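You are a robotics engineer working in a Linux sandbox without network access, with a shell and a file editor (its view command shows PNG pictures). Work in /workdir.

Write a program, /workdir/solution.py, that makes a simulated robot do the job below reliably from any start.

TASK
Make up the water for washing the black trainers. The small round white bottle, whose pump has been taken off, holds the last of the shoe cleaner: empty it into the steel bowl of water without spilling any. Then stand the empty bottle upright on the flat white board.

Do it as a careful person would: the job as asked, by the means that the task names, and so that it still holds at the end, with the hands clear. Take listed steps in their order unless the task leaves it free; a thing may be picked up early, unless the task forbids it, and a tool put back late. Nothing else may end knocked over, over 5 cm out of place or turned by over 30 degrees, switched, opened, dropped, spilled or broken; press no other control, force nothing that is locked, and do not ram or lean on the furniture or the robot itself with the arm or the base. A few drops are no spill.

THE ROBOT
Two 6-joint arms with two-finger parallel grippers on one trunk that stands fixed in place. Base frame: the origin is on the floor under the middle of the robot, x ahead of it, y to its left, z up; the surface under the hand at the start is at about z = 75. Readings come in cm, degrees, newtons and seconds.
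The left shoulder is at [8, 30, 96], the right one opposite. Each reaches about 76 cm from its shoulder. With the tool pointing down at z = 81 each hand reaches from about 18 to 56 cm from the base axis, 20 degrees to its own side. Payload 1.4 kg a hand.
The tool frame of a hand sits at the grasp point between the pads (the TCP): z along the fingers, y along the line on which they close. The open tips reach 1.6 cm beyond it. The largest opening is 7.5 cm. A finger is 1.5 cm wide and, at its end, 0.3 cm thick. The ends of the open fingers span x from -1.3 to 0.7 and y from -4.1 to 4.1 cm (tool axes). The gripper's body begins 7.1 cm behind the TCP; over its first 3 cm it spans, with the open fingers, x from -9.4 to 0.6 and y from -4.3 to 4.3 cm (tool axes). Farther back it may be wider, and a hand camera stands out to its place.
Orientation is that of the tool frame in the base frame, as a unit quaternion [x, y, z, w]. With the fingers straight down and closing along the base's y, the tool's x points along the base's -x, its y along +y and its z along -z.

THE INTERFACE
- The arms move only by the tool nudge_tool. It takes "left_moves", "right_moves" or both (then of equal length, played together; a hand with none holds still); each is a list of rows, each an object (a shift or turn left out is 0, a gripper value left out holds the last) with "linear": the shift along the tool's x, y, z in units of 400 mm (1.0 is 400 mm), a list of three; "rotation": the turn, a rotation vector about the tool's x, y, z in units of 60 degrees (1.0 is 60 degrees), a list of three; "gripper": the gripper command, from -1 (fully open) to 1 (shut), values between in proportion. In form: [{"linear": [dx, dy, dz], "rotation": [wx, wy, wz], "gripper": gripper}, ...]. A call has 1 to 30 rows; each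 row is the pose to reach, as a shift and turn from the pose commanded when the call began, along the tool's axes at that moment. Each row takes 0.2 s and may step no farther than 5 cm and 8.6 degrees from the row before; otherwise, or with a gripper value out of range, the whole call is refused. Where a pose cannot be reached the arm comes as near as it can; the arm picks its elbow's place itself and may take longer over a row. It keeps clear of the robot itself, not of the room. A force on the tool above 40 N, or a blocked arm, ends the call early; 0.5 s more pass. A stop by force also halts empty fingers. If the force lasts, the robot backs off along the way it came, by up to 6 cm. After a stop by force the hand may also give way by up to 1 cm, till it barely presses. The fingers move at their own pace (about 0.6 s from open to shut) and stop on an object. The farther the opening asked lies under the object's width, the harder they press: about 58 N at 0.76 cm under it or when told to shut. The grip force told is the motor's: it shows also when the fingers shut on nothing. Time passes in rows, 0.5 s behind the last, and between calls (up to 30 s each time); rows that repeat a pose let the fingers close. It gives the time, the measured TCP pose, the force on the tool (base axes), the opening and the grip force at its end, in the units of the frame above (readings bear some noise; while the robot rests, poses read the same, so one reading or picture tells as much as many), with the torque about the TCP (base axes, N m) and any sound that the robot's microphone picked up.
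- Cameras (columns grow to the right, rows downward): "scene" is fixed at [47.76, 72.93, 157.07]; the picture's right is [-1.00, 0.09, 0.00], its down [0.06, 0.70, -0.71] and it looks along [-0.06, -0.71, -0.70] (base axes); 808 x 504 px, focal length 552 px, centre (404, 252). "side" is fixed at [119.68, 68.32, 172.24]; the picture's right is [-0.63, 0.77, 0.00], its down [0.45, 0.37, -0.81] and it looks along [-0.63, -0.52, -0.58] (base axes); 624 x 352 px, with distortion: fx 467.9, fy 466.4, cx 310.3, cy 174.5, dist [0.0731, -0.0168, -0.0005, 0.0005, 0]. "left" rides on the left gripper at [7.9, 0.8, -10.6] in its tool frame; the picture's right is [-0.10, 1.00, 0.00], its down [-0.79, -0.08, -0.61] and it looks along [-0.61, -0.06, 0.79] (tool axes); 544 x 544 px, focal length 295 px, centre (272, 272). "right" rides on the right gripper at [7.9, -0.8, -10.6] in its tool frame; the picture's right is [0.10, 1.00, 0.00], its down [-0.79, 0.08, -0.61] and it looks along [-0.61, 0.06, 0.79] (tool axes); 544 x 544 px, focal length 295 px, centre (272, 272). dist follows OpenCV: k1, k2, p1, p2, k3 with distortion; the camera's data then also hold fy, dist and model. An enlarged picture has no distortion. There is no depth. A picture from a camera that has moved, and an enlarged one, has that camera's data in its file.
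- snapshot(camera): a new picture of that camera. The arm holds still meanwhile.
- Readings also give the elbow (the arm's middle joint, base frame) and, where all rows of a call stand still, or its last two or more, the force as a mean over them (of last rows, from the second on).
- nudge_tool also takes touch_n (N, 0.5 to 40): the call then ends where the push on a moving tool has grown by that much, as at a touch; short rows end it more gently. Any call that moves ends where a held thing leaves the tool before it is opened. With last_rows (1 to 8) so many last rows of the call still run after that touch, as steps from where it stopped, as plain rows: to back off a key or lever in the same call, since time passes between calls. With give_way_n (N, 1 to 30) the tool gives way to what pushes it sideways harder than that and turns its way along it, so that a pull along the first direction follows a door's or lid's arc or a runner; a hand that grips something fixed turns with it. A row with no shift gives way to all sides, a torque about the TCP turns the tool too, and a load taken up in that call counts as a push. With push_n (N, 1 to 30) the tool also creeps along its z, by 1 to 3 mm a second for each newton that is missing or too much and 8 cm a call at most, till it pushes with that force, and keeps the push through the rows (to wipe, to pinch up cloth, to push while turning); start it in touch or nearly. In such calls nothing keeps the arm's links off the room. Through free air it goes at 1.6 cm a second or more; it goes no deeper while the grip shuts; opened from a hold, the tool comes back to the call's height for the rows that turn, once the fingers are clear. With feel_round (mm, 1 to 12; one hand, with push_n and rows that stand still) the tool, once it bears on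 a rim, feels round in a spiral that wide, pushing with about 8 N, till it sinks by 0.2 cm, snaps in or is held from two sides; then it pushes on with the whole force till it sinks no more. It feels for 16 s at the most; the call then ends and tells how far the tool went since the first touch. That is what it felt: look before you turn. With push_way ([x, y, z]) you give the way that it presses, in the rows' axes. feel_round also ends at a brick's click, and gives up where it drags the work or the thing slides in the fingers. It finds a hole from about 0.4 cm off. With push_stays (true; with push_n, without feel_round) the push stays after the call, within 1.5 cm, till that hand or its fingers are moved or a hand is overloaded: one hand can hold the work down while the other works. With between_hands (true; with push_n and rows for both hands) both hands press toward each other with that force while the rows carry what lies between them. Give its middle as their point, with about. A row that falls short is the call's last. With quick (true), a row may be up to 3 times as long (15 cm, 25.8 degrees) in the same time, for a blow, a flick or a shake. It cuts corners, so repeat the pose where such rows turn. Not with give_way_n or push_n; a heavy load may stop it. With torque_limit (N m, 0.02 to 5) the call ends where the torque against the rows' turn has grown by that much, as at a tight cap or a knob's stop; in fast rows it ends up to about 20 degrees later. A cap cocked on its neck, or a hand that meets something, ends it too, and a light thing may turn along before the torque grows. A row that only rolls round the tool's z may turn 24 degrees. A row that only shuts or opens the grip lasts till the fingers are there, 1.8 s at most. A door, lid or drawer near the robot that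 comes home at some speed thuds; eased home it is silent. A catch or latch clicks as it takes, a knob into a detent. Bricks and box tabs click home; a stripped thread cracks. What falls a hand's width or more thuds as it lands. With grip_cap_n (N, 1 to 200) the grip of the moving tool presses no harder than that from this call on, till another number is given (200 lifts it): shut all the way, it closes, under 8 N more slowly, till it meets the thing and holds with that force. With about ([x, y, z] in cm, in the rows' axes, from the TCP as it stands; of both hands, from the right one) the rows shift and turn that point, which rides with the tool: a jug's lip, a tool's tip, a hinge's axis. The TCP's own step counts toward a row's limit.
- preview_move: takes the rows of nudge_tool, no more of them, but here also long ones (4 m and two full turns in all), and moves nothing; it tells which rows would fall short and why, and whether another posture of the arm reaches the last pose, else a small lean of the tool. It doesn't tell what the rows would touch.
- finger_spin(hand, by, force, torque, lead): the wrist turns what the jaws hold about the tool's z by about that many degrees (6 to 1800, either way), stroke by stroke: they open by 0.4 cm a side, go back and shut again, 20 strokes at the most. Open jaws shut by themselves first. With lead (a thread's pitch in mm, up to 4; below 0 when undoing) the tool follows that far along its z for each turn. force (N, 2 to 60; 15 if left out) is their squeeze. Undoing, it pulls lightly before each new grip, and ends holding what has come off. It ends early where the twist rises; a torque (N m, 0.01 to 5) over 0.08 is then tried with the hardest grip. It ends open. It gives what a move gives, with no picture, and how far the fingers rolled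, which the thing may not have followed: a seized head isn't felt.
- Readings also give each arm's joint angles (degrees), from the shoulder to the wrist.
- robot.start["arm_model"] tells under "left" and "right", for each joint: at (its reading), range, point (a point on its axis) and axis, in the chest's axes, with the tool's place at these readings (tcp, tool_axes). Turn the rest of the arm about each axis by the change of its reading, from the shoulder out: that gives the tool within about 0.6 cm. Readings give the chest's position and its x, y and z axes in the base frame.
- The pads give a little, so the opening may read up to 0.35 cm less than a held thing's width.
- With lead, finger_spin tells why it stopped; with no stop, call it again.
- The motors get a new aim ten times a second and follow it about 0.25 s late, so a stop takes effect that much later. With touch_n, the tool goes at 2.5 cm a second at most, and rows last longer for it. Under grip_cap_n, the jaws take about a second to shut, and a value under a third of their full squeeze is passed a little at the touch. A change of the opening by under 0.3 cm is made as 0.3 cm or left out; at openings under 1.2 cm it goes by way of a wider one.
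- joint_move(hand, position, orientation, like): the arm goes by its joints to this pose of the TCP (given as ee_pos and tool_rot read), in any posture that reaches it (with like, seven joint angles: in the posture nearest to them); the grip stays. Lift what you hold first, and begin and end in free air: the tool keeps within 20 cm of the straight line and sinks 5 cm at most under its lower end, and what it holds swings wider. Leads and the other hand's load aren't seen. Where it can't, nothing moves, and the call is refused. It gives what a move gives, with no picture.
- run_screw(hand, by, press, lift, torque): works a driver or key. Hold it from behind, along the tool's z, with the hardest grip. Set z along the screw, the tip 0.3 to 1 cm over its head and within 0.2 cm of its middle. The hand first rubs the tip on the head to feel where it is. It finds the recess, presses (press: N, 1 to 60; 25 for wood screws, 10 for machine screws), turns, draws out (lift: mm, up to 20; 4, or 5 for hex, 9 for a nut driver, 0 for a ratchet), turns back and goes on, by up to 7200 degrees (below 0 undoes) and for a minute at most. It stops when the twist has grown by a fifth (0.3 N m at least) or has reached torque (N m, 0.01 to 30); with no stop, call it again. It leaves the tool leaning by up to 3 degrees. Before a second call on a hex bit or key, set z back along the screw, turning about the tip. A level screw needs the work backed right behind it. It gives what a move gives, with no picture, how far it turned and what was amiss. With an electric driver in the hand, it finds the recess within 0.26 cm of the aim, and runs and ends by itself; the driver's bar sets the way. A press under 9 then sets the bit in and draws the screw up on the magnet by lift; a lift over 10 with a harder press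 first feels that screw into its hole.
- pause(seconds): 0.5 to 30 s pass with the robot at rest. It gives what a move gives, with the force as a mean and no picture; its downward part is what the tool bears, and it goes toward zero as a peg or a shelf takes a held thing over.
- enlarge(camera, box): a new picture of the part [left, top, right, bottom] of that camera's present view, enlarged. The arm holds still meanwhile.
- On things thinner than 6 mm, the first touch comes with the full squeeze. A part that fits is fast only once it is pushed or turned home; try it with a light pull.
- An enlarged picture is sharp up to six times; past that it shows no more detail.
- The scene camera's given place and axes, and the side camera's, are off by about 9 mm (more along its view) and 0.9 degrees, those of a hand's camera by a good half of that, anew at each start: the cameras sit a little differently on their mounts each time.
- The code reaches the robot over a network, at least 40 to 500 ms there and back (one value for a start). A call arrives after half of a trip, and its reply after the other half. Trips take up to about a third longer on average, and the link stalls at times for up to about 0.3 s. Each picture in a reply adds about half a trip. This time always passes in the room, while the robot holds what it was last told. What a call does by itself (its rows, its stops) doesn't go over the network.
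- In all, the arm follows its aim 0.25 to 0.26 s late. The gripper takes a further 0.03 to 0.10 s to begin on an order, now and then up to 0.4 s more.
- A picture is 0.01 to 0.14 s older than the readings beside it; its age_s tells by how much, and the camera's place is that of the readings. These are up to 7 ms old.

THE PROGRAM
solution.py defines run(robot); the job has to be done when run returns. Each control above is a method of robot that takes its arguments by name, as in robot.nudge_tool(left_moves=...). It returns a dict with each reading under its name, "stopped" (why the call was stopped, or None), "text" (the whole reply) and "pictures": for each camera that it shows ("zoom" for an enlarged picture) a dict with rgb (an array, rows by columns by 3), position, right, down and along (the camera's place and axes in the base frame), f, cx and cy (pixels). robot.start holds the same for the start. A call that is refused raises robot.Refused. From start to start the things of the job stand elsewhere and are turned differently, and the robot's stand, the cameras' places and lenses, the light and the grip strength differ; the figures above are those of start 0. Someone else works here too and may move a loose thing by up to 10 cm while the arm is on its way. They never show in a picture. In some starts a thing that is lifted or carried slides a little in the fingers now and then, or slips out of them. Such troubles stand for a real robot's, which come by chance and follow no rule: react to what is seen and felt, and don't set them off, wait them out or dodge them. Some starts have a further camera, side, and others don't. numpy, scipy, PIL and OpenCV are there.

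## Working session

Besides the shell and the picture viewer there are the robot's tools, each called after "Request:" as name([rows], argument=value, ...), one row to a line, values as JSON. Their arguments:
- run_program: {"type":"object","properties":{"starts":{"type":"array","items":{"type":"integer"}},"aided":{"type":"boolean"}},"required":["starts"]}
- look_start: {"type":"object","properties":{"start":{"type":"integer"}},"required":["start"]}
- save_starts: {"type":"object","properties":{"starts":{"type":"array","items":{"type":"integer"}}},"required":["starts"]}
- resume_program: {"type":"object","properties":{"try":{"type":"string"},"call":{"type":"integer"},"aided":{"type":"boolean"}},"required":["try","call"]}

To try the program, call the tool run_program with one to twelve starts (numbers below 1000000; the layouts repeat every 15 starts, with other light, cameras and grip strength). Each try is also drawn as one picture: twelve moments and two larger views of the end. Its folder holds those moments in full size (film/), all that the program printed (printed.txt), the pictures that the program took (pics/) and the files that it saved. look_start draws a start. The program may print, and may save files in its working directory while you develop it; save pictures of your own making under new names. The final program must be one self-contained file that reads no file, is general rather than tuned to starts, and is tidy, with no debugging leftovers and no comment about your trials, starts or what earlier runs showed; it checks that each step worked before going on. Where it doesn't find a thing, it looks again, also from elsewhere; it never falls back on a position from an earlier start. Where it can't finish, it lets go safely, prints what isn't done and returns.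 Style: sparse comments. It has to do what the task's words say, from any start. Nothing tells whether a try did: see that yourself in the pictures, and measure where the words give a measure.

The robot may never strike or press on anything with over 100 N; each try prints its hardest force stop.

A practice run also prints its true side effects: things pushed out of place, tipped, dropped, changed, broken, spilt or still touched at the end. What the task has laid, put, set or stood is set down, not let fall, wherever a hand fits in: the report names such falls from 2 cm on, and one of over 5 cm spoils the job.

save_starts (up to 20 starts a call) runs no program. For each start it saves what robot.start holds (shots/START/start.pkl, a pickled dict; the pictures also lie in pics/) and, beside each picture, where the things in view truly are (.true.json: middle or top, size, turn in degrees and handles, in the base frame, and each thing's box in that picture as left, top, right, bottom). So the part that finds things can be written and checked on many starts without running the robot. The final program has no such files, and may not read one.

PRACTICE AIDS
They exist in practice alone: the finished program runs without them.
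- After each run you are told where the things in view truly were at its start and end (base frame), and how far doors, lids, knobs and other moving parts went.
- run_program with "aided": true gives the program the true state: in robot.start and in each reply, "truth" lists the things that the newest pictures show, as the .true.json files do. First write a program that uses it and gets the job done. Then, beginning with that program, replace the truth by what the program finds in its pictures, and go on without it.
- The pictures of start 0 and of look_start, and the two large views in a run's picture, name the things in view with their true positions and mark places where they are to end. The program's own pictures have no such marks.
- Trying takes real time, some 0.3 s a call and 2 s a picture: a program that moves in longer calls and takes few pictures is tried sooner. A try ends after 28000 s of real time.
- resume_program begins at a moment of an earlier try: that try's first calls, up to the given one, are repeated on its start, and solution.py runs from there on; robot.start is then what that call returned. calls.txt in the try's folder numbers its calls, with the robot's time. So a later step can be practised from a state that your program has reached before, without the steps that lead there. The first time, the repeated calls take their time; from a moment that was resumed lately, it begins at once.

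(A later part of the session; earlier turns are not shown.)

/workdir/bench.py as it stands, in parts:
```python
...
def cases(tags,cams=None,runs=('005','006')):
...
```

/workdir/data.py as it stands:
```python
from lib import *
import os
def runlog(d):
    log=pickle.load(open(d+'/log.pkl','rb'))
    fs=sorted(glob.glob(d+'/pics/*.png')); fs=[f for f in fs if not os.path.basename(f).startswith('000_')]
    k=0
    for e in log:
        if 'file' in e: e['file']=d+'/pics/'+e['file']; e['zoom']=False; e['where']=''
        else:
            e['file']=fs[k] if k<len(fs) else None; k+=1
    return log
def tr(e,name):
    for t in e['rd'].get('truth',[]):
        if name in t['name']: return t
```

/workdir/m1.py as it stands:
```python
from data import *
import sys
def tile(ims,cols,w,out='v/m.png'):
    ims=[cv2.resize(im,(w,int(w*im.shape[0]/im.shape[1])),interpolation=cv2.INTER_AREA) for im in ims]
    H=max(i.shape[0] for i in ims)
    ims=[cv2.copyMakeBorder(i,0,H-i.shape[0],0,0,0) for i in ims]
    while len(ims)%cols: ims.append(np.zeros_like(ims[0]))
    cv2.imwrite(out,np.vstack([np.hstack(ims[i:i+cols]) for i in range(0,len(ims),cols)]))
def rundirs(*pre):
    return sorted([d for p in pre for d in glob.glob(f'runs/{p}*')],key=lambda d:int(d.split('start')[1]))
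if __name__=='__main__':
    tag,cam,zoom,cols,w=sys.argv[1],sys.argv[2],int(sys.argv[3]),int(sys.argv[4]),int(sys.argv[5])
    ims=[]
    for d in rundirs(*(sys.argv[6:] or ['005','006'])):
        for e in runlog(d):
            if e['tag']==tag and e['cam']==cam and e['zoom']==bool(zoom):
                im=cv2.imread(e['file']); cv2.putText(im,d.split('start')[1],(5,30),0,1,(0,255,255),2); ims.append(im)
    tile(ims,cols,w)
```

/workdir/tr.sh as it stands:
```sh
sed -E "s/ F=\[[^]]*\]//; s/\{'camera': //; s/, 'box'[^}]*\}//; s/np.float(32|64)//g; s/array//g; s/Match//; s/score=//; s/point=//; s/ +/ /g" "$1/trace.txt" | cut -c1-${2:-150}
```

Request:
run_program(starts=[46,47,48,49,50,52], aided=true)

```text
start 46: the program ran to its end; ended at 280 s after 151 calls; force stops 0; side effects: foam bottle tipped; foam bottle was dropped, not set down; picture: runs/009_start46/film.png
truly, at the start (base frame, cm): foam cleaner bottle middle [44.7, -31.1, 81.2], turned 9.0 degrees; steel bowl middle [68.7, -4.4, 79.8], turned 90.0 degrees; white shelf board middle [39.4, 3.1, 76.1], turned 68.0 degrees; pump collar middle [48.0, -34.0, 78.4], turned -107.0 degrees; foam cleaner pump middle [56.3, -34.9, 76.7], slid to -0.0 (shut 0.0, open 1.3); stiff nylon shoe brush middle [67.5, -30.8, 76.8], turned 99.0 degrees; horsehair shoe brush middle [67.1, -37.6, 77.2], turned 99.0 degrees; narrow detail brush middle [68.2, -22.7, 75.5], turned 107.0 degrees; red sole brush middle [67.6, 10.9, 77.0], turned 78.0 degrees; laptop lid middle [72.8, 36.8, 86.6], turned to 111.0 degrees (shut 0.0, open 111.0); tongue of the black left trainer middle [69.8, -48.1, 83.8], turned to -0.0 degrees (shut 0.0, open 50.0); black left trainer middle [69.6, -47.9,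 81.1], turned 98.0 degrees; laptop esc key middle [76.9, 22.0, 76.5], slid to -0.0 (shut 0.0, open 0.2); laptop f one key middle [77.4, 23.8, 76.5], slid to -0.0 (shut 0.0, open 0.2); laptop f two key middle [77.9, 25.6, 76.5], slid to -0.0 (shut 0.0, open 0.2); laptop f three key middle [78.4, 27.4, 76.5], slid to -0.0 (shut 0.0, open 0.2)
truly, at the end (base frame, cm): foam cleaner bottle middle [55.7, 10.4, 78.8], turned -96.0 degrees; steel bowl middle [68.7, -4.4, 79.8], turned 90.0 degrees; white shelf board middle [39.4, 3.1, 76.1], turned 68.0 degrees
truly, parts that move: foam cleaner pump slides from 0 (shut) to 13 (open) mm: -0 at the start, -0 to -0 on the way, -0 at the end; laptop lid turns from 0 (shut) to 111 (open) degrees: 111 at the start, 111 to 111 on the way, 111 at the end; tongue of the black left trainer turns from 0 (shut) to 50 (open) degrees: -0 at the start, -0 to -0 on the way, -0 at the end; laptop esc key slides from 0 (shut) to 2 (open) mm: -0 at the start, -0 to -0 on the way, -0 at the end; laptop f one key slides from 0 (shut) to 2 (open) mm: -0 at the start, -0 to -0 on the way, -0 at the end; laptop f two key slides from 0 (shut) to 2 (open) mm: -0 at the start, -0 to -0 on the way, -0 at the end; laptop f three key slides from 0 (shut) to 2 (open) mm: -0 at the start, -0 to -0 on the way, -0 at the end; laptop grave key slides from 0 (shut) to 2 (open) mm: -0 at the start, -0 to -0 on the way, -0 at the end

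start 47: the program crashed; ended at 116 s after 59 calls; force stops 1, the hardest at 40 N; side effects: none; picture: runs/009_start47/film.png
truly, at the start (base frame, cm): foam cleaner bottle middle [35.4, -28.6, 81.2], turned 142.0 degrees; steel bowl middle [68.7, -4.4, 79.8], turned 90.0 degrees; white shelf board middle [44.8, 9.0, 76.1], turned -87.0 degrees; pump collar middle [48.1, -38.0, 78.4], turned 142.0 degrees; foam cleaner pump middle [56.2, -36.8, 76.3], slid to -0.0 (shut 0.0, open 1.3); stiff nylon shoe brush middle [67.5, -30.8, 76.8], turned 99.0 degrees; horsehair shoe brush middle [67.1, -37.6, 77.2], turned 99.0 degrees; narrow detail brush middle [68.2, -22.7, 75.5], turned 107.0 degrees; red sole brush middle [67.6, 10.9, 77.0], turned 78.0 degrees; laptop lid middle [72.8, 36.8, 86.6], turned to 111.0 degrees (shut 0.0, open 111.0); tongue of the black left trainer middle [69.8, -48.1, 83.8], turned to -0.0 degrees (shut 0.0, open 50.0); black left trainer middle [69.6, -47.9, 81.1], turned 98.0 degrees; laptop grave key middle [78.4, 21.5, 76.5], slid to -0.0 (shut 0.0, open 0.2); laptop one key middle [78.9, 23.4, 76.5], slid to -0.0 (shut 0.0, open 0.2); laptop two key middle [79.4, 25.2, 76.5], slid to -0.0 (shut 0.0, open 0.2); long-handled scouring brush middle [83.2, 13.8, 76.7], turned 83.0 degrees
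truly, at the end (base frame, cm): foam cleaner bottle middle [46.3, 8.1, 83.4], turned -147.0 degrees; steel bowl middle [68.7, -4.4, 79.8], turned 90.0 degrees; white shelf board middle [44.8, 9.0, 76.1], turned -87.0 degrees; red sole brush middle [67.6, 10.9, 77.0], turned 78.0 degrees; long-handled scouring brush middle [83.2, 13.8, 76.7], turned 83.0 degrees; laptop lid middle [72.8, 36.8, 86.6], turned to 111.0 degrees (shut 0.0, open 111.0); laptop esc key middle [76.9, 22.0, 76.5], slid to -0.0 (shut 0.0, open 0.2); laptop grave key middle [78.4, 21.5, 76.5], slid to -0.0 (shut 0.0, open 0.2); laptop f one key middle [77.4, 23.8, 76.5], slid to -0.0 (shut 0.0, open 0.2); laptop one key middle [78.9, 23.4, 76.5], slid to -0.0 (shut 0.0, open 0.2); laptop f two key middle [77.9, 25.6, 76.5], slid to -0.0 (shut 0.0, open 0.2); narrow detail brush middle [68.2, -22.7, 75.5], turned 107.0 degrees; laptop tab key middle [80.4, 21.5, 76.5], slid to -0.0 (shut 0.0, open 0.2); laptop two key middle [79.4, 25.2, 76.5], slid to -0.0 (shut 0.0, open 0.2); laptop f three key middle [78.4, 27.4, 76.5], slid to -0.0 (shut 0.0, open 0.2); laptop q key middle [81.0, 23.7, 76.5], slid to -0.0 (shut 0.0, open 0.2)
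truly, parts that move: foam cleaner pump slides from 0 (shut) to 13 (open) mm: -0 at the start, -0 to -0 on the way, -0 at the end; laptop lid turns from 0 (shut) to 111 (open) degrees: 111 at the start, 111 to 111 on the way, 111 at the end; tongue of the black left trainer turns from 0 (shut) to 50 (open) degrees: -0 at the start, -0 to -0 on the way, -0 at the end; laptop grave key slides from 0 (shut) to 2 (open) mm: -0 at the start, -0 to -0 on the way, -0 at the end; laptop one key slides from 0 (shut) to 2 (open) mm: -0 at the start, -0 to -0 on the way, -0 at the end; laptop two key slides from 0 (shut) to 2 (open) mm: -0 at the start, -0 to -0 on the way, -0 at the end; laptop three key slides from 0 (shut) to 2 (open) mm: -0 at the start, -0 to -0 on the way, -0 at the end; tongue of the black right trainer turns from 0 (shut) to 50 (open) degrees: -0 at the start, -0 to -0 on the way, -0 at the end
t)
    ~~~~~~~~~~~^^^^^^
  File "solution.py", line 799, in pick_up
    arm.travel(nearest(arm.side, tcp + 15 * UP - back * unit(at_height(axes[:, 2], 0)), axes))
    ~~~~~~~~~~^^^^^^^^^^^^^^^^^^^^^^^^^^^^^^^^^^^^^^^^^^^^^^^^^^^^^^^^^^^^^^^^^^^^^^^^^^^^^^^^
  File "solution.py", line 608, in travel
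    self.through(path[1:], cm)
    ~~~~~~~~~~~~^^^^^^^^^^^^^^
  File "solution.py", line 580, in through
    self.follow(points, axes, cm, degrees)
    ~~~~~~~~~~~^^^^^^^^^^^^^^^^^^^^^^^^^^^
  File "solution.py", line 563, in follow
    raise Setback(f"the {self.side} arm fell short of its aim")
<run_path>.Setback: the left arm fell short of its aim

During handling of the above exception, another exception occurred:

Traceback (most recent call last):
  File "solution.py", line 1034, in run
    try: _run(r)
         ~~~~^^^
  File "solution.py", line 973, in run
    print(' pivot fail',s); job.get_clear(); continue
                            ~~~~~~~~~~~~~^^
  File "solution.py", line 926, in get_clear
    arm.rise(TABLE + 22)
    ~~~~~~~~^^^^^^^^^^^^
  File "solution.py", line 586, in rise
    self.through(nearest(self.side, aims[1:], self.axes), cm=1.6)
    ~~~~~~~~~~~~^^^^^^^^^^^^^^^^^^^^^^^^^^^^^^^^^^^^^^^^^^^^^^^^^
  File "solution.py", line 580, in through
    self.follow(points, axes, cm, degrees)
    ~~~~~~~~~~~^^^^^^^^^^^^^^^^^^^^^^^^^^^
  File "solution.py", line 559, in follow
    self.send([{"linear": (shift / 40).tolist(), "rotation": (spin / 60).tolist()}
    ~~~~~~~~~^^^^^^^^^^^^^^^^^^^^^^^^^^^^^^^^^^^^^^^^^^^^^^^^^^^^^^^^^^^^^^^^^^^^^
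  File "solution.py", line 541, in send
    self.take_in(self.robot.nudge_tool(**{f"{self.side}_moves": rows}, **options))
    ~~~~~~~~~~~~^^^^^^^^^^^^^^^^^^^^^^^^^^^^^^^^^^^^^^^^^^^^^^^^^^^^^^^^^^^^^^^^^^
  File "solution.py", line 538, in take_in
    raise Setback(f"the {self.side} arm was stopped: {reply['stopped']}")
<run_path>.Setback: the right arm was stopped: stopped in row 2 (right hand): the force on the tool passed its limit at 40 N (the readings are from after the stop) (hand on the other arm); the commanded pose is now the measured one

start 48: the program ran to its end; ended at 209 s after 114 calls; force stops 0; side effects: foam bottle tipped; foam bottle was dropped, not set down; picture: runs/009_start48/film.png
truly, at the start (base frame, cm): foam cleaner bottle middle [39.6, -20.2, 81.2], turned 58.0 degrees; steel bowl middle [68.7, -4.4, 79.8], turned 90.0 degrees; white shelf board middle [39.2, 5.5, 76.1], turned -2.0 degrees; pump collar middle [48.1, -38.0, 78.4], turned 142.0 degrees; foam cleaner pump middle [56.2, -36.8, 76.3], slid to -0.0 (shut 0.0, open 1.3); stiff nylon shoe brush middle [67.5, -30.8, 76.8], turned 99.0 degrees; horsehair shoe brush middle [67.1, -37.6, 77.2], turned 99.0 degrees; narrow detail brush middle [68.2, -22.7, 75.5], turned 107.0 degrees; red sole brush middle [67.6, 10.9, 77.0], turned 78.0 degrees; laptop lid middle [72.8, 36.8, 86.6], turned to 111.0 degrees (shut 0.0, open 111.0); tongue of the black left trainer middle [69.8, -48.1, 83.8], turned to -0.0 degrees (shut 0.0, open 50.0); black left trainer middle [69.6, -47.9, 81.1], turned 98.0 degrees; long-handled scouring brush middle [83.2, 13.8, 76.7], turned 83.0 degrees; laptop tab key middle [80.4, 21.5, 76.5], slid to -0.0 (shut 0.0,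 open 0.2); laptop q key middle [81.0, 23.7, 76.5], slid to -0.0 (shut 0.0, open 0.2); laptop w key middle [81.5, 25.6, 76.5], slid to -0.0 (shut 0.0, open 0.2)
truly, at the end (base frame, cm): foam cleaner bottle middle [71.3, -5.2, 77.8], turned -15.0 degrees; steel bowl middle [68.7, -4.3, 79.8], turned 90.0 degrees; white shelf board middle [39.2, 5.5, 76.1], turned -2.0 degrees
truly, parts that move: foam cleaner pump slides from 0 (shut) to 13 (open) mm: -0 at the start, -0 to -0 on the way, -0 at the end; laptop lid turns from 0 (shut) to 111 (open) degrees: 111 at the start, 111 to 111 on the way, 111 at the end; tongue of the black left trainer turns from 0 (shut) to 50 (open) degrees: -0 at the start, -0 to -0 on the way, -0 at the end; laptop tab key slides from 0 (shut) to 2 (open) mm: -0 at the start, -0 to -0 on the way, -0 at the end; laptop q key slides from 0 (shut) to 2 (open) mm: -0 at the start, -0 to -0 on the way, -0 at the end; laptop w key slides from 0 (shut) to 2 (open) mm: -0 at the start, -0 to -0 on the way, -0 at the end; tongue of the black right trainer turns from 0 (shut) to 50 (open) degrees: -0 at the start, -0 to -0 on the way, -0 at the end; laptop caps key slides from 0 (shut) to 2 (open) mm: -0 at the start, -0 to -0 on the way, -0 at the end

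start 49: the program ran to its end; ended at 249 s after 159 calls; force stops 0; side effects: bowl was pushed out of place; picture: runs/009_start49/film.png
truly, at the start (base frame, cm): foam cleaner bottle middle [28.7, -10.2, 81.2], turned 156.0 degrees; steel bowl middle [63.7, 0.6, 79.8], turned 90.0 degrees; white shelf board middle [32.7, 13.3, 76.1], turned 179.0 degrees; pump collar middle [43.1, -33.0, 78.4], turned 142.0 degrees; foam cleaner pump middle [51.2, -31.8, 76.3], slid to -0.0 (shut 0.0, open 1.3); horsehair shoe brush middle [62.1, -32.6, 77.2], turned 99.0 degrees; stiff nylon shoe brush middle [62.5, -25.8, 76.8], turned 99.0 degrees; red sole brush middle [62.6, 15.9, 77.0], turned 78.0 degrees; tongue of the black left trainer middle [64.8, -43.1, 83.8], turned to -0.0 degrees (shut 0.0, open 50.0); narrow detail brush middle [63.2, -17.7, 75.5], turned 107.0 degrees; laptop lid middle [67.8, 41.8, 86.6], turned to 111.0 degrees (shut 0.0, open 111.0); black left trainer middle [64.6, -42.9, 81.1], turned 98.0 degrees; laptop esc key middle [71.9, 27.0, 76.5], slid to -0.0 (shut 0.0, open 0.2); laptop f one key middle [72.4, 28.8, 76.5], slid to -0.0 (shut 0.0, open 0.2); laptop f two key middle [72.9, 30.6, 76.5], slid to -0.0 (shut 0.0, open 0.2); long-handled scouring brush middle [78.2, 18.8, 76.7], turned 83.0 degrees
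truly, at the end (base frame, cm): foam cleaner bottle middle [55.9, -1.9, 81.3], turned 177.0 degrees; steel bowl middle [69.1, 0.6, 79.8], turned 106.0 degrees; white shelf board middle [32.7, 13.3, 76.1], turned 179.0 degrees; pump collar middle [43.1, -33.0, 78.4], turned 142.0 degrees
truly, parts that move: foam cleaner pump slides from 0 (shut) to 13 (open) mm: -0 at the start, -0 to -0 on the way, -0 at the end; tongue of the black left trainer turns from 0 (shut) to 50 (open) degrees: -0 at the start, -0 to -0 on the way, -0 at the end; laptop lid turns from 0 (shut) to 111 (open) degrees: 111 at the start, 111 to 111 on the way, 111 at the end; laptop esc key slides from 0 (shut) to 2 (open) mm: -0 at the start, -0 to -0 on the way, -0 at the end; laptop f one key slides from 0 (shut) to 2 (open) mm: -0 at the start, -0 to -0 on the way, -0 at the end; laptop f two key slides from 0 (shut) to 2 (open) mm: -0 at the start, -0 to -0 on the way, -0 at the end; laptop f three key slides from 0 (shut) to 2 (open) mm: -0 at the start, -0 to -0 on the way, -0 at the end; laptop grave key slides from 0 (shut) to 2 (open) mm: -0 at the start, -0 to -0 on the way, -0 at the end

start 50: the program ran to its end; ended at 255 s after 127 calls; force stops 0; side effects: foam bottle tipped; picture: runs/009_start50/film.png
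truly, at the start (base frame, cm): foam cleaner bottle middle [48.1, -26.7, 81.2], turned -15.0 degrees; steel bowl middle [68.7, -4.4, 79.8], turned 90.0 degrees; white shelf board middle [38.3, 4.7, 76.1], turned 70.0 degrees; pump collar middle [48.1, -38.0, 78.4], turned 142.0 degrees; foam cleaner pump middle [56.2, -36.8, 76.3], slid to -0.0 (shut 0.0, open 1.3); stiff nylon shoe brush middle [67.5, -30.8, 76.8], turned 99.0 degrees; horsehair shoe brush middle [67.1, -37.6, 77.2], turned 99.0 degrees; narrow detail brush middle [68.2, -22.7, 75.5], turned 107.0 degrees; red sole brush middle [67.6, 10.9, 77.0], turned 78.0 degrees; laptop lid middle [72.8, 36.8, 86.6], turned to 111.0 degrees (shut 0.0, open 111.0); tongue of the black left trainer middle [69.8, -48.1, 83.8], turned to -0.0 degrees (shut 0.0, open 50.0); black left trainer middle [69.6, -47.9, 81.1], turned 98.0 degrees; laptop grave key middle [78.4, 21.5, 76.5], slid to -0.0 (shut 0.0, open 0.2); laptop one key middle [78.9, 23.4, 76.5], slid to -0.0 (shut 0.0, open 0.2); laptop two key middle [79.4, 25.2, 76.5], slid to -0.0 (shut 0.0, open 0.2); long-handled scouring brush middle [83.2, 13.8, 76.7], turned 83.0 degrees
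truly, at the end (base frame, cm): foam cleaner bottle middle [50.8, 6.5, 79.2], turned 53.0 degrees; steel bowl middle [69.2, -4.5, 79.8], turned 88.0 degrees; white shelf board middle [38.3, 4.7, 76.1], turned 70.0 degrees
truly, parts that move: foam cleaner pump slides from 0 (shut) to 13 (open) mm: -0 at the start, -0 to -0 on the way, -0 at the end; laptop lid turns from 0 (shut) to 111 (open) degrees: 111 at the start, 111 to 111 on the way, 111 at the end; tongue of the black left trainer turns from 0 (shut) to 50 (open) degrees: -0 at the start, -0 to -0 on the way, -0 at the end; laptop grave key slides from 0 (shut) to 2 (open) mm: -0 at the start, -0 to -0 on the way, -0 at the end; laptop one key slides from 0 (shut) to 2 (open) mm: -0 at the start, -0 to -0 on the way, -0 at the end; laptop two key slides from 0 (shut) to 2 (open) mm: -0 at the start, -0 to -0 on the way, -0 at the end; laptop three key slides from 0 (shut) to 2 (open) mm: -0 at the start, -0 to -0 on the way, -0 at the end; tongue of the black right trainer turns from 0 (shut) to 50 (open) degrees: -0 at the start, -0 to -0 on the way, -0 at the end

start 52: the program crashed; ended at 113 s after 58 calls; force stops 1, the hardest at 41 N; side effects: none; picture: runs/009_start52/film.png
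truly, at the start (base frame, cm): foam cleaner bottle middle [40.0, -22.2, 81.2], turned 9.0 degrees; steel bowl middle [68.7, -4.4, 79.8], turned 90.0 degrees; white shelf board middle [39.3, 15.0, 76.1], turned 72.0 degrees; pump collar middle [48.1, -38.0, 78.4], turned 142.0 degrees; foam cleaner pump middle [56.2, -36.8, 76.3], slid to -0.0 (shut 0.0, open 1.3); stiff nylon shoe brush middle [67.5, -30.8, 76.8], turned 99.0 degrees; horsehair shoe brush middle [67.1, -37.6, 77.2], turned 99.0 degrees; narrow detail brush middle [68.2, -22.7, 75.5], turned 107.0 degrees; red sole brush middle [67.6, 10.9, 77.0], turned 78.0 degrees; laptop lid middle [72.8, 36.8, 86.6], turned to 111.0 degrees (shut 0.0, open 111.0); tongue of the black left trainer middle [69.8, -48.1, 83.8], turned to -0.0 degrees (shut 0.0, open 50.0); black left trainer middle [69.6, -47.9, 81.1], turned 98.0 degrees; laptop esc key middle [76.9, 22.0, 76.5], slid to -0.0 (shut 0.0, open 0.2); laptop f one key middle [77.4, 23.8, 76.5], slid to -0.0 (shut 0.0, open 0.2); laptop f two key middle [77.9, 25.6, 76.5], slid to -0.0 (shut 0.0, open 0.2); laptop f three key middle [78.4, 27.4, 76.5], slid to -0.0 (shut 0.0, open 0.2)
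truly, at the end (base frame, cm): foam cleaner bottle middle [40.5, 13.6, 83.4], turned 68.0 degrees; steel bowl middle [68.7, -4.4, 79.8], turned 90.0 degrees; white shelf board middle [39.3, 15.0, 76.1], turned 72.0 degrees; red sole brush middle [67.6, 10.9, 77.0], turned 78.0 degrees; laptop lid middle [72.8, 36.8, 86.6], turned to 111.0 degrees (shut 0.0, open 111.0); laptop esc key middle [76.9, 22.0, 76.5], slid to -0.0 (shut 0.0, open 0.2); long-handled scouring brush middle [83.2, 13.8, 76.7], turned 83.0 degrees
truly, parts that move: foam cleaner pump slides from 0 (shut) to 13 (open) mm: -0 at the start, -0 to -0 on the way, -0 at the end; laptop lid turns from 0 (shut) to 111 (open) degrees: 111 at the start, 111 to 111 on the way, 111 at the end; tongue of the black left trainer turns from 0 (shut) to 50 (open) degrees: -0 at the start, -0 to -0 on the way, -0 at the end; laptop esc key slides from 0 (shut) to 2 (open) mm: -0 at the start, -0 to -0 on the way, -0 at the end; laptop f one key slides from 0 (shut) to 2 (open) mm: -0 at the start, -0 to -0 on the way, -0 at the end; laptop f two key slides from 0 (shut) to 2 (open) mm: -0 at the start, -0 to -0 on the way, -0 at the end; laptop f three key slides from 0 (shut) to 2 (open) mm: -0 at the start, -0 to -0 on the way, -0 at the end; laptop f four key slides from 0 (shut) to 2 (open) mm: -0 at the start, -0 to -0 on the way, -0 at the end
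Traceback (most recent call last):
  File "solution.py", line 1034, in run
    try: _run(r)
         ~~~~^^^
  File "solution.py", line 971, in run
    job.pick_up(foot)
    ~~~~~~~~~~~^^^^^^
  File "solution.py", line 799, in pick_up
    arm.travel(nearest(arm.side, tcp + 15 * UP - back * unit(at_height(axes[:, 2], 0)), axes))
    ~~~~~~~~~~^^^^^^^^^^^^^^^^^^^^^^^^^^^^^^^^^^^^^^^^^^^^^^^^^^^^^^^^^^^^^^^^^^^^^^^^^^^^^^^^
  File "solution.py", line 608, in travel
    self.through(path[1:], cm)
    ~~~~~~~~~~~~^^^^^^^^^^^^^^
  File "solution.py", line 580, in through
    self.follow(points, axes, cm, degrees)
    ~~~~~~~~~~~^^^^^^^^^^^^^^^^^^^^^^^^^^^
  File "solution.py", line 559, in follow
    self.send([{"linear": (shift / 40).tolist(), "rotation": (spin / 60).tolist()}
    ~~~~~~~~~^^^^^^^^^^^^^^^^^^^^^^^^^^^^^^^^^^^^^^^^^^^^^^^^^^^^^^^^^^^^^^^^^^^^^
  File "solution.py", line 541, in send
    self.take_in(self.robot.nudge_tool(**{f"{self.side}_moves": rows}, **options))
                 ~~~~~~~~~~~~~~~~~~~~~^^^^^^^^^^^^^^^^^^^^^^^^^^^^^^^^^^^^^^^^^^^
  File "solution.py", line 1014, in f
    r=getattr(s._r,name)(**kw); s.n+=1
Refused: row 1 steps farther than a row can; nothing moved
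```

```bash
cd /workdir && for s in 46 49 50; do echo == $s; grep -A1 -B1 "^   err" runs/009_start$s/trace.txt | grep -v "^--" | awk '/^  #/{w=$4" "$5} /^   err/{print w,$0}' | sed -E 's/ +/ /g' | sed -n 1,26p | grep -v settle; done; sh tr.sh runs/009_start49 170 | grep -v " err" | tail -22 | head -12
```

```text
== 46
get_clear>rise n=7 err [-0.04 -0.04 -0.59] joints [-0.01 0.56 0.66 -0.54 0.11 -0.01]
get_clear>rise n=7 err [-0.01 -0.03 -0.5 ] joints [-0.05 0.77 0.17 -0.14 -0. -0.04]
survey>park>travel n=15 err [-0.03 0.1 0.16] joints [-0.4 0.16 -0.55 0.64 -0.6 0.02]
survey>park>travel n=15 err [-0.16 0.13 0.31] joints [ 1.07 -0.01 -0.67 0.37 0.84 0.81]
pick_up>travel n=17 err [ 0.01 -0.04 0.16] joints [-0.21 -0.42 -0.01 -0.23 -0.26 -0.02]
pick_up>travel n=16 err [-0.26 -0.1 -0.11] joints [-0.01 -0.61 1.22 -0.55 -0.05 0.2 ]
pick_up>travel n=3 err [-0. 0.15 0.42] joints [ 0.29 -0.72 0.17 0.05 0.17 -0.22]
pick_up>rise n=11 err [-0.21 -0.1 -1.03] joints [-0.08 1.08 0.92 -0.51 -0.09 -0.14]
pour>travel n=30 err [ 0.01 -0.39 0.86] joints [-0.17 0.01 -2.56 3.32 0.48 -0. ]
pour>tip n=25 err [-0.04 0.72 0.76] joints [ 0.43 0.04 -0.88 -0.23 -0.42 -0.21]
pour>tip n=24 err [ 0.17 -0.09 0.39] joints [-0.04 0.34 -0.91 -0.16 0.3 -0.13]
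pour>tip n=24 err [ 0.06 -0.28 -2.19] joints [-0.26 0.81 2.3 -1.82 -0.21 0.27]
stand_on_board>travel n=16 err [0.22 0.13 1.37] joints [-0.1 -1.62 -0.21 -0.26 0.26 -0.35]
stand_on_board>set_down>line n=10 err [-0.24 -0.04 0.15] joints [ 0.5 0.12 -0. 0.53 1.06 1.01]
stand_on_board>set_down>withdraw>line n=12 err [ 0.18 -0.29 -1.65] joints [-0.39 1.14 1.76 -1.42 -0.06 -0.47]
rise n=3 err [-0.27 -0.01 0.47] joints [ 0.13 -1.4 1.17 -0.52 -0.57 0. ]
pick_up>travel n=4 err [ 0.34 -0.16 -0.23] joints [-0.4 0.53 -0.29 -0.02 0.22 0.24]
pick_up>travel n=3 err [-0.24 0.27 -0.1 ] joints [ 0.41 0.51 -0.69 0.62 -0.07 -0.04]
pick_up>rise n=11 err [ 0.16 -0.25 -0.98] joints [-0.36 0.53 1.26 -0.73 -0.05 -0.61]
travel n=3 err [-0.01 0.15 0.95] joints [-0.04 -0.89 -1. 0.72 -0.58 -0.02]
== 49
get_clear>rise n=7 err [-0.08 -0.03 -0.5 ] joints [ 0.01 0.58 0.44 -0.22 0.12 0.01]
get_clear>rise n=7 err [-0.07 0.03 -0.58] joints [ 0.04 0.73 0.44 -0.26 -0. 0.05]
survey>park>travel n=14 err [0.16 0.08 0.3 ] joints [-0.01 0.34 -0.93 0.64 -0.65 -0.11]
survey>park>travel n=15 err [-0.09 -0.06 0.26] joints [ 0.53 -0.03 -0.61 0.61 0.59 0.28]
pick_up>travel n=18 err [ 0.11 -0.33 -0.01] joints [-0.36 -0.82 0.27 -0.34 0.99 0.04]
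pick_up>travel n=3 err [-0.03 0.12 0.11] joints [ 0.17 -0.2 0.11 -0.22 -0.25 0.31]
pick_up>rise n=11 err [-0.28 -0.05 -0.71] joints [ 0.07 0.96 0.63 -0.17 0.01 -0.13]
pour>travel n=30 err [ 0.01 -0.13 0.9 ] joints [-0.14 -0.13 -1.9 2.15 -0.16 -0.18]
pour>tip n=25 err [ 0.29 -0.08 0.1 ] joints [-0.04 0.7 -1.54 0.76 0.47 -0.04]
pour>tip n=24 err [ 0.05 -0. 0.15] joints [ 0.08 0.03 -0.21 -0.05 0.41 -0.09]
pour>tip n=24 err [-0.06 0.2 -1.84] joints [ 0.08 1.22 0.94 -1.11 -0.34 -0.93]
stand_on_board>travel n=19 err [0.6 0.21 1.31] joints [-0.09 -1.38 -0.59 -0.68 0.94 0.2 ]
stand_on_board>set_down>line n=10 err [-0.25 -0.03 0.37] joints [ 0.22 -0.76 0.36 0.39 0.21 0.15]
stand_on_board>set_down>withdraw>line n=13 err [-0.37 -0.03 -2.4 ] joints [ 0.4 2.04 1.33 -0.85 0.64 0.37]
rise n=3 err [ 0.04 -0.03 0.05] joints [-0.08 -0.13 0.18 -0.21 -0.1 -0.12]
pick_up>travel n=3 err [-0.01 -0.19 1.2 ] joints [-0.08 -1.78 0.1 0.06 0.57 0.37]
pick_up>travel n=4 err [ 0.16 -0.07 0.39] joints [-0.27 -0.12 -0.38 0.16 -0.47 -0.81]
== 50
get_clear>rise n=7 err [-0.06 0.02 -0.48] joints [ 0.08 0.75 0.19 -0.02 0.12 0.08]
get_clear>rise n=7 err [ 0.08 0.04 -0.47] joints [ 0.07 0.98 -0.2 0.02 -0. -0.04]
survey>park>travel n=14 err [-0.01 -0.08 0.22] joints [-0.63 0.15 -0.57 0.27 -0.7 -0.4 ]
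survey>park>travel n=15 err [-0.08 -0.01 0.39] joints [ 0.86 -0.08 -0.83 0.62 0.98 0.46]
pick_up>travel n=18 err [-0.29 0.14 -0.13] joints [-0.06 -0.97 1.31 -0.67 -0.29 0.56]
pick_up>travel n=18 err [-0.15 -0.11 0.14] joints [-0.17 -0.7 0.53 -0.16 -0.53 -0.15]
pick_up>travel n=3 err [0.33 0.38 0.15] joints [ 0.36 0.69 -1.47 0.6 0.13 -0.02]
pick_up>rise n=11 err [-0.16 -0.06 -1.07] joints [-0.08 1.06 0.73 -0.45 -0.31 -0.11]
pour>travel n=27 err [-0.22 -0.65 0.88] joints [-0.18 -1.51 0.45 1.67 0.79 0.12]
pour>tip n=25 err [0.05 0.92 0.67] joints [ 0.45 0.94 -2.72 1.04 -0.79 -0.22]
pour>tip n=24 err [0.08 0.02 0.58] joints [-0.05 -0.01 -0.68 -0.04 -0.17 0.04]
pour>tip n=24 err [ 0.17 -0.35 -2.38] joints [-0.33 1.22 1.83 -1.64 -0.12 0.52]
stand_on_board>travel n=17 err [0.13 0.1 1.12] joints [ 0.03 -1.11 -0.27 -0.02 0.53 0.02]
stand_on_board>set_down>line n=10 err [ 0.25 -0.04 0.54] joints [-0.12 -0.43 -0.02 0. 0.79 -0.29]
stand_on_board>set_down>withdraw>line n=12 err [ 0.02 -0.24 -2.07] joints [-0.14 1.39 2.24 -1.79 0.06 -0.24]
rise n=3 err [-0.08 -0.12 0.08] joints [ 0.02 -0.73 1.13 -0.53 -0.02 -0.02]
pick_up>travel n=7 err [ 0.04 -0.02 0.8 ] joints [-0.11 -0.14 -2.24 1.35 -0.9 -0.1 ]
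pick_up>travel n=5 err [0.13 0.04 0.31] joints [-0.05 1.6 -3.35 1.72 0.93 0.05]
pick_up>travel n=8 err [-0.37 0.28 -1.62] joints [ 0.5 1.64 0.22 -0.72 -0.78 0.17]
 #139 t=204.8 r pick_up>settle>line n=7 p=[31.85, 14.7, 86.58] w=7.5 g=0.1 B=[32.0, 13.4, 83.4] tilt 0 
 #140 t=205.8 r pick_up>settle>line n=2 p=[31.53, 14.37, 84.9] w=7.5 g=0.1 B=[32.0, 13.4, 83.4] tilt 0 
 #141 pic 'right'} start pick_up>sight_bottle B=[32.0, 13.4, 83.4] tilt 0
 sight ((1.0018802710993073), ([31.28, 14.12, 89.55]), yaw=0.0)
 #142 t=208.8 r pick_up>grip n=1 p=[31.44, 14.24, 84.44] w=4.3 g=5.5 B=[31.9, 13.3, 83.4] tilt 2 
 #143 t=210.0 r pick_up>grip n=3 p=[31.37, 14.27, 84.46] w=3.65 g=8.8 B=[31.9, 13.3, 83.5] tilt 3 
 #144 t=211.2 r pick_up>grip n=3 p=[31.38, 14.24, 84.45] w=3.62 g=7.2 B=[31.9, 13.3, 83.5] tilt 3 
 #145 t=214.1 r pick_up>rise n=11 p=[31.45, 14.17, 96.76] w=3.62 g=7.7 B=[31.9, 13.4, 95.7] tilt 5 
 #146 pic 'right'} start pick_up B=[31.9, 13.4, 95.7] tilt 5
 #147 t=218.0 r travel n=15 p=[54.62, -3.01, 85.37] w=3.5 g=9.3 B=[54.7, -3.1, 84.7] tilt 26 
 #148 t=219.3 r release n=2 p=[54.48, -3.22, 84.66] w=7.47 g=0.2 B=[55.7, -2.1, 81.4] tilt 8 
 #149 t=221.9 r park>rise n=10 p=[54.85, -3.55, 95.48] w=7.5 g=0.1 B=[55.9, -1.9, 81.3] tilt 5 
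```

```bash
cd /workdir && cat > v2.py <<'E'
from bench import *
ims=[]
for e in cases(('pivot_a','pivot_b'),runs=('009',)):
    im=cv2.imread(e['file'])[100:450,130:410].copy(); h=e['rd']['hold']
    cv2.putText(im,f"{e['name'][:2]} {h[0]:.0f} t{e['T']['bottle']['tilt']}",(5,25),0,.8,(0,255,255),2); ims.append(im)
tile(ims,8,240)
E
python v2.py
```

```text
(no output)
```

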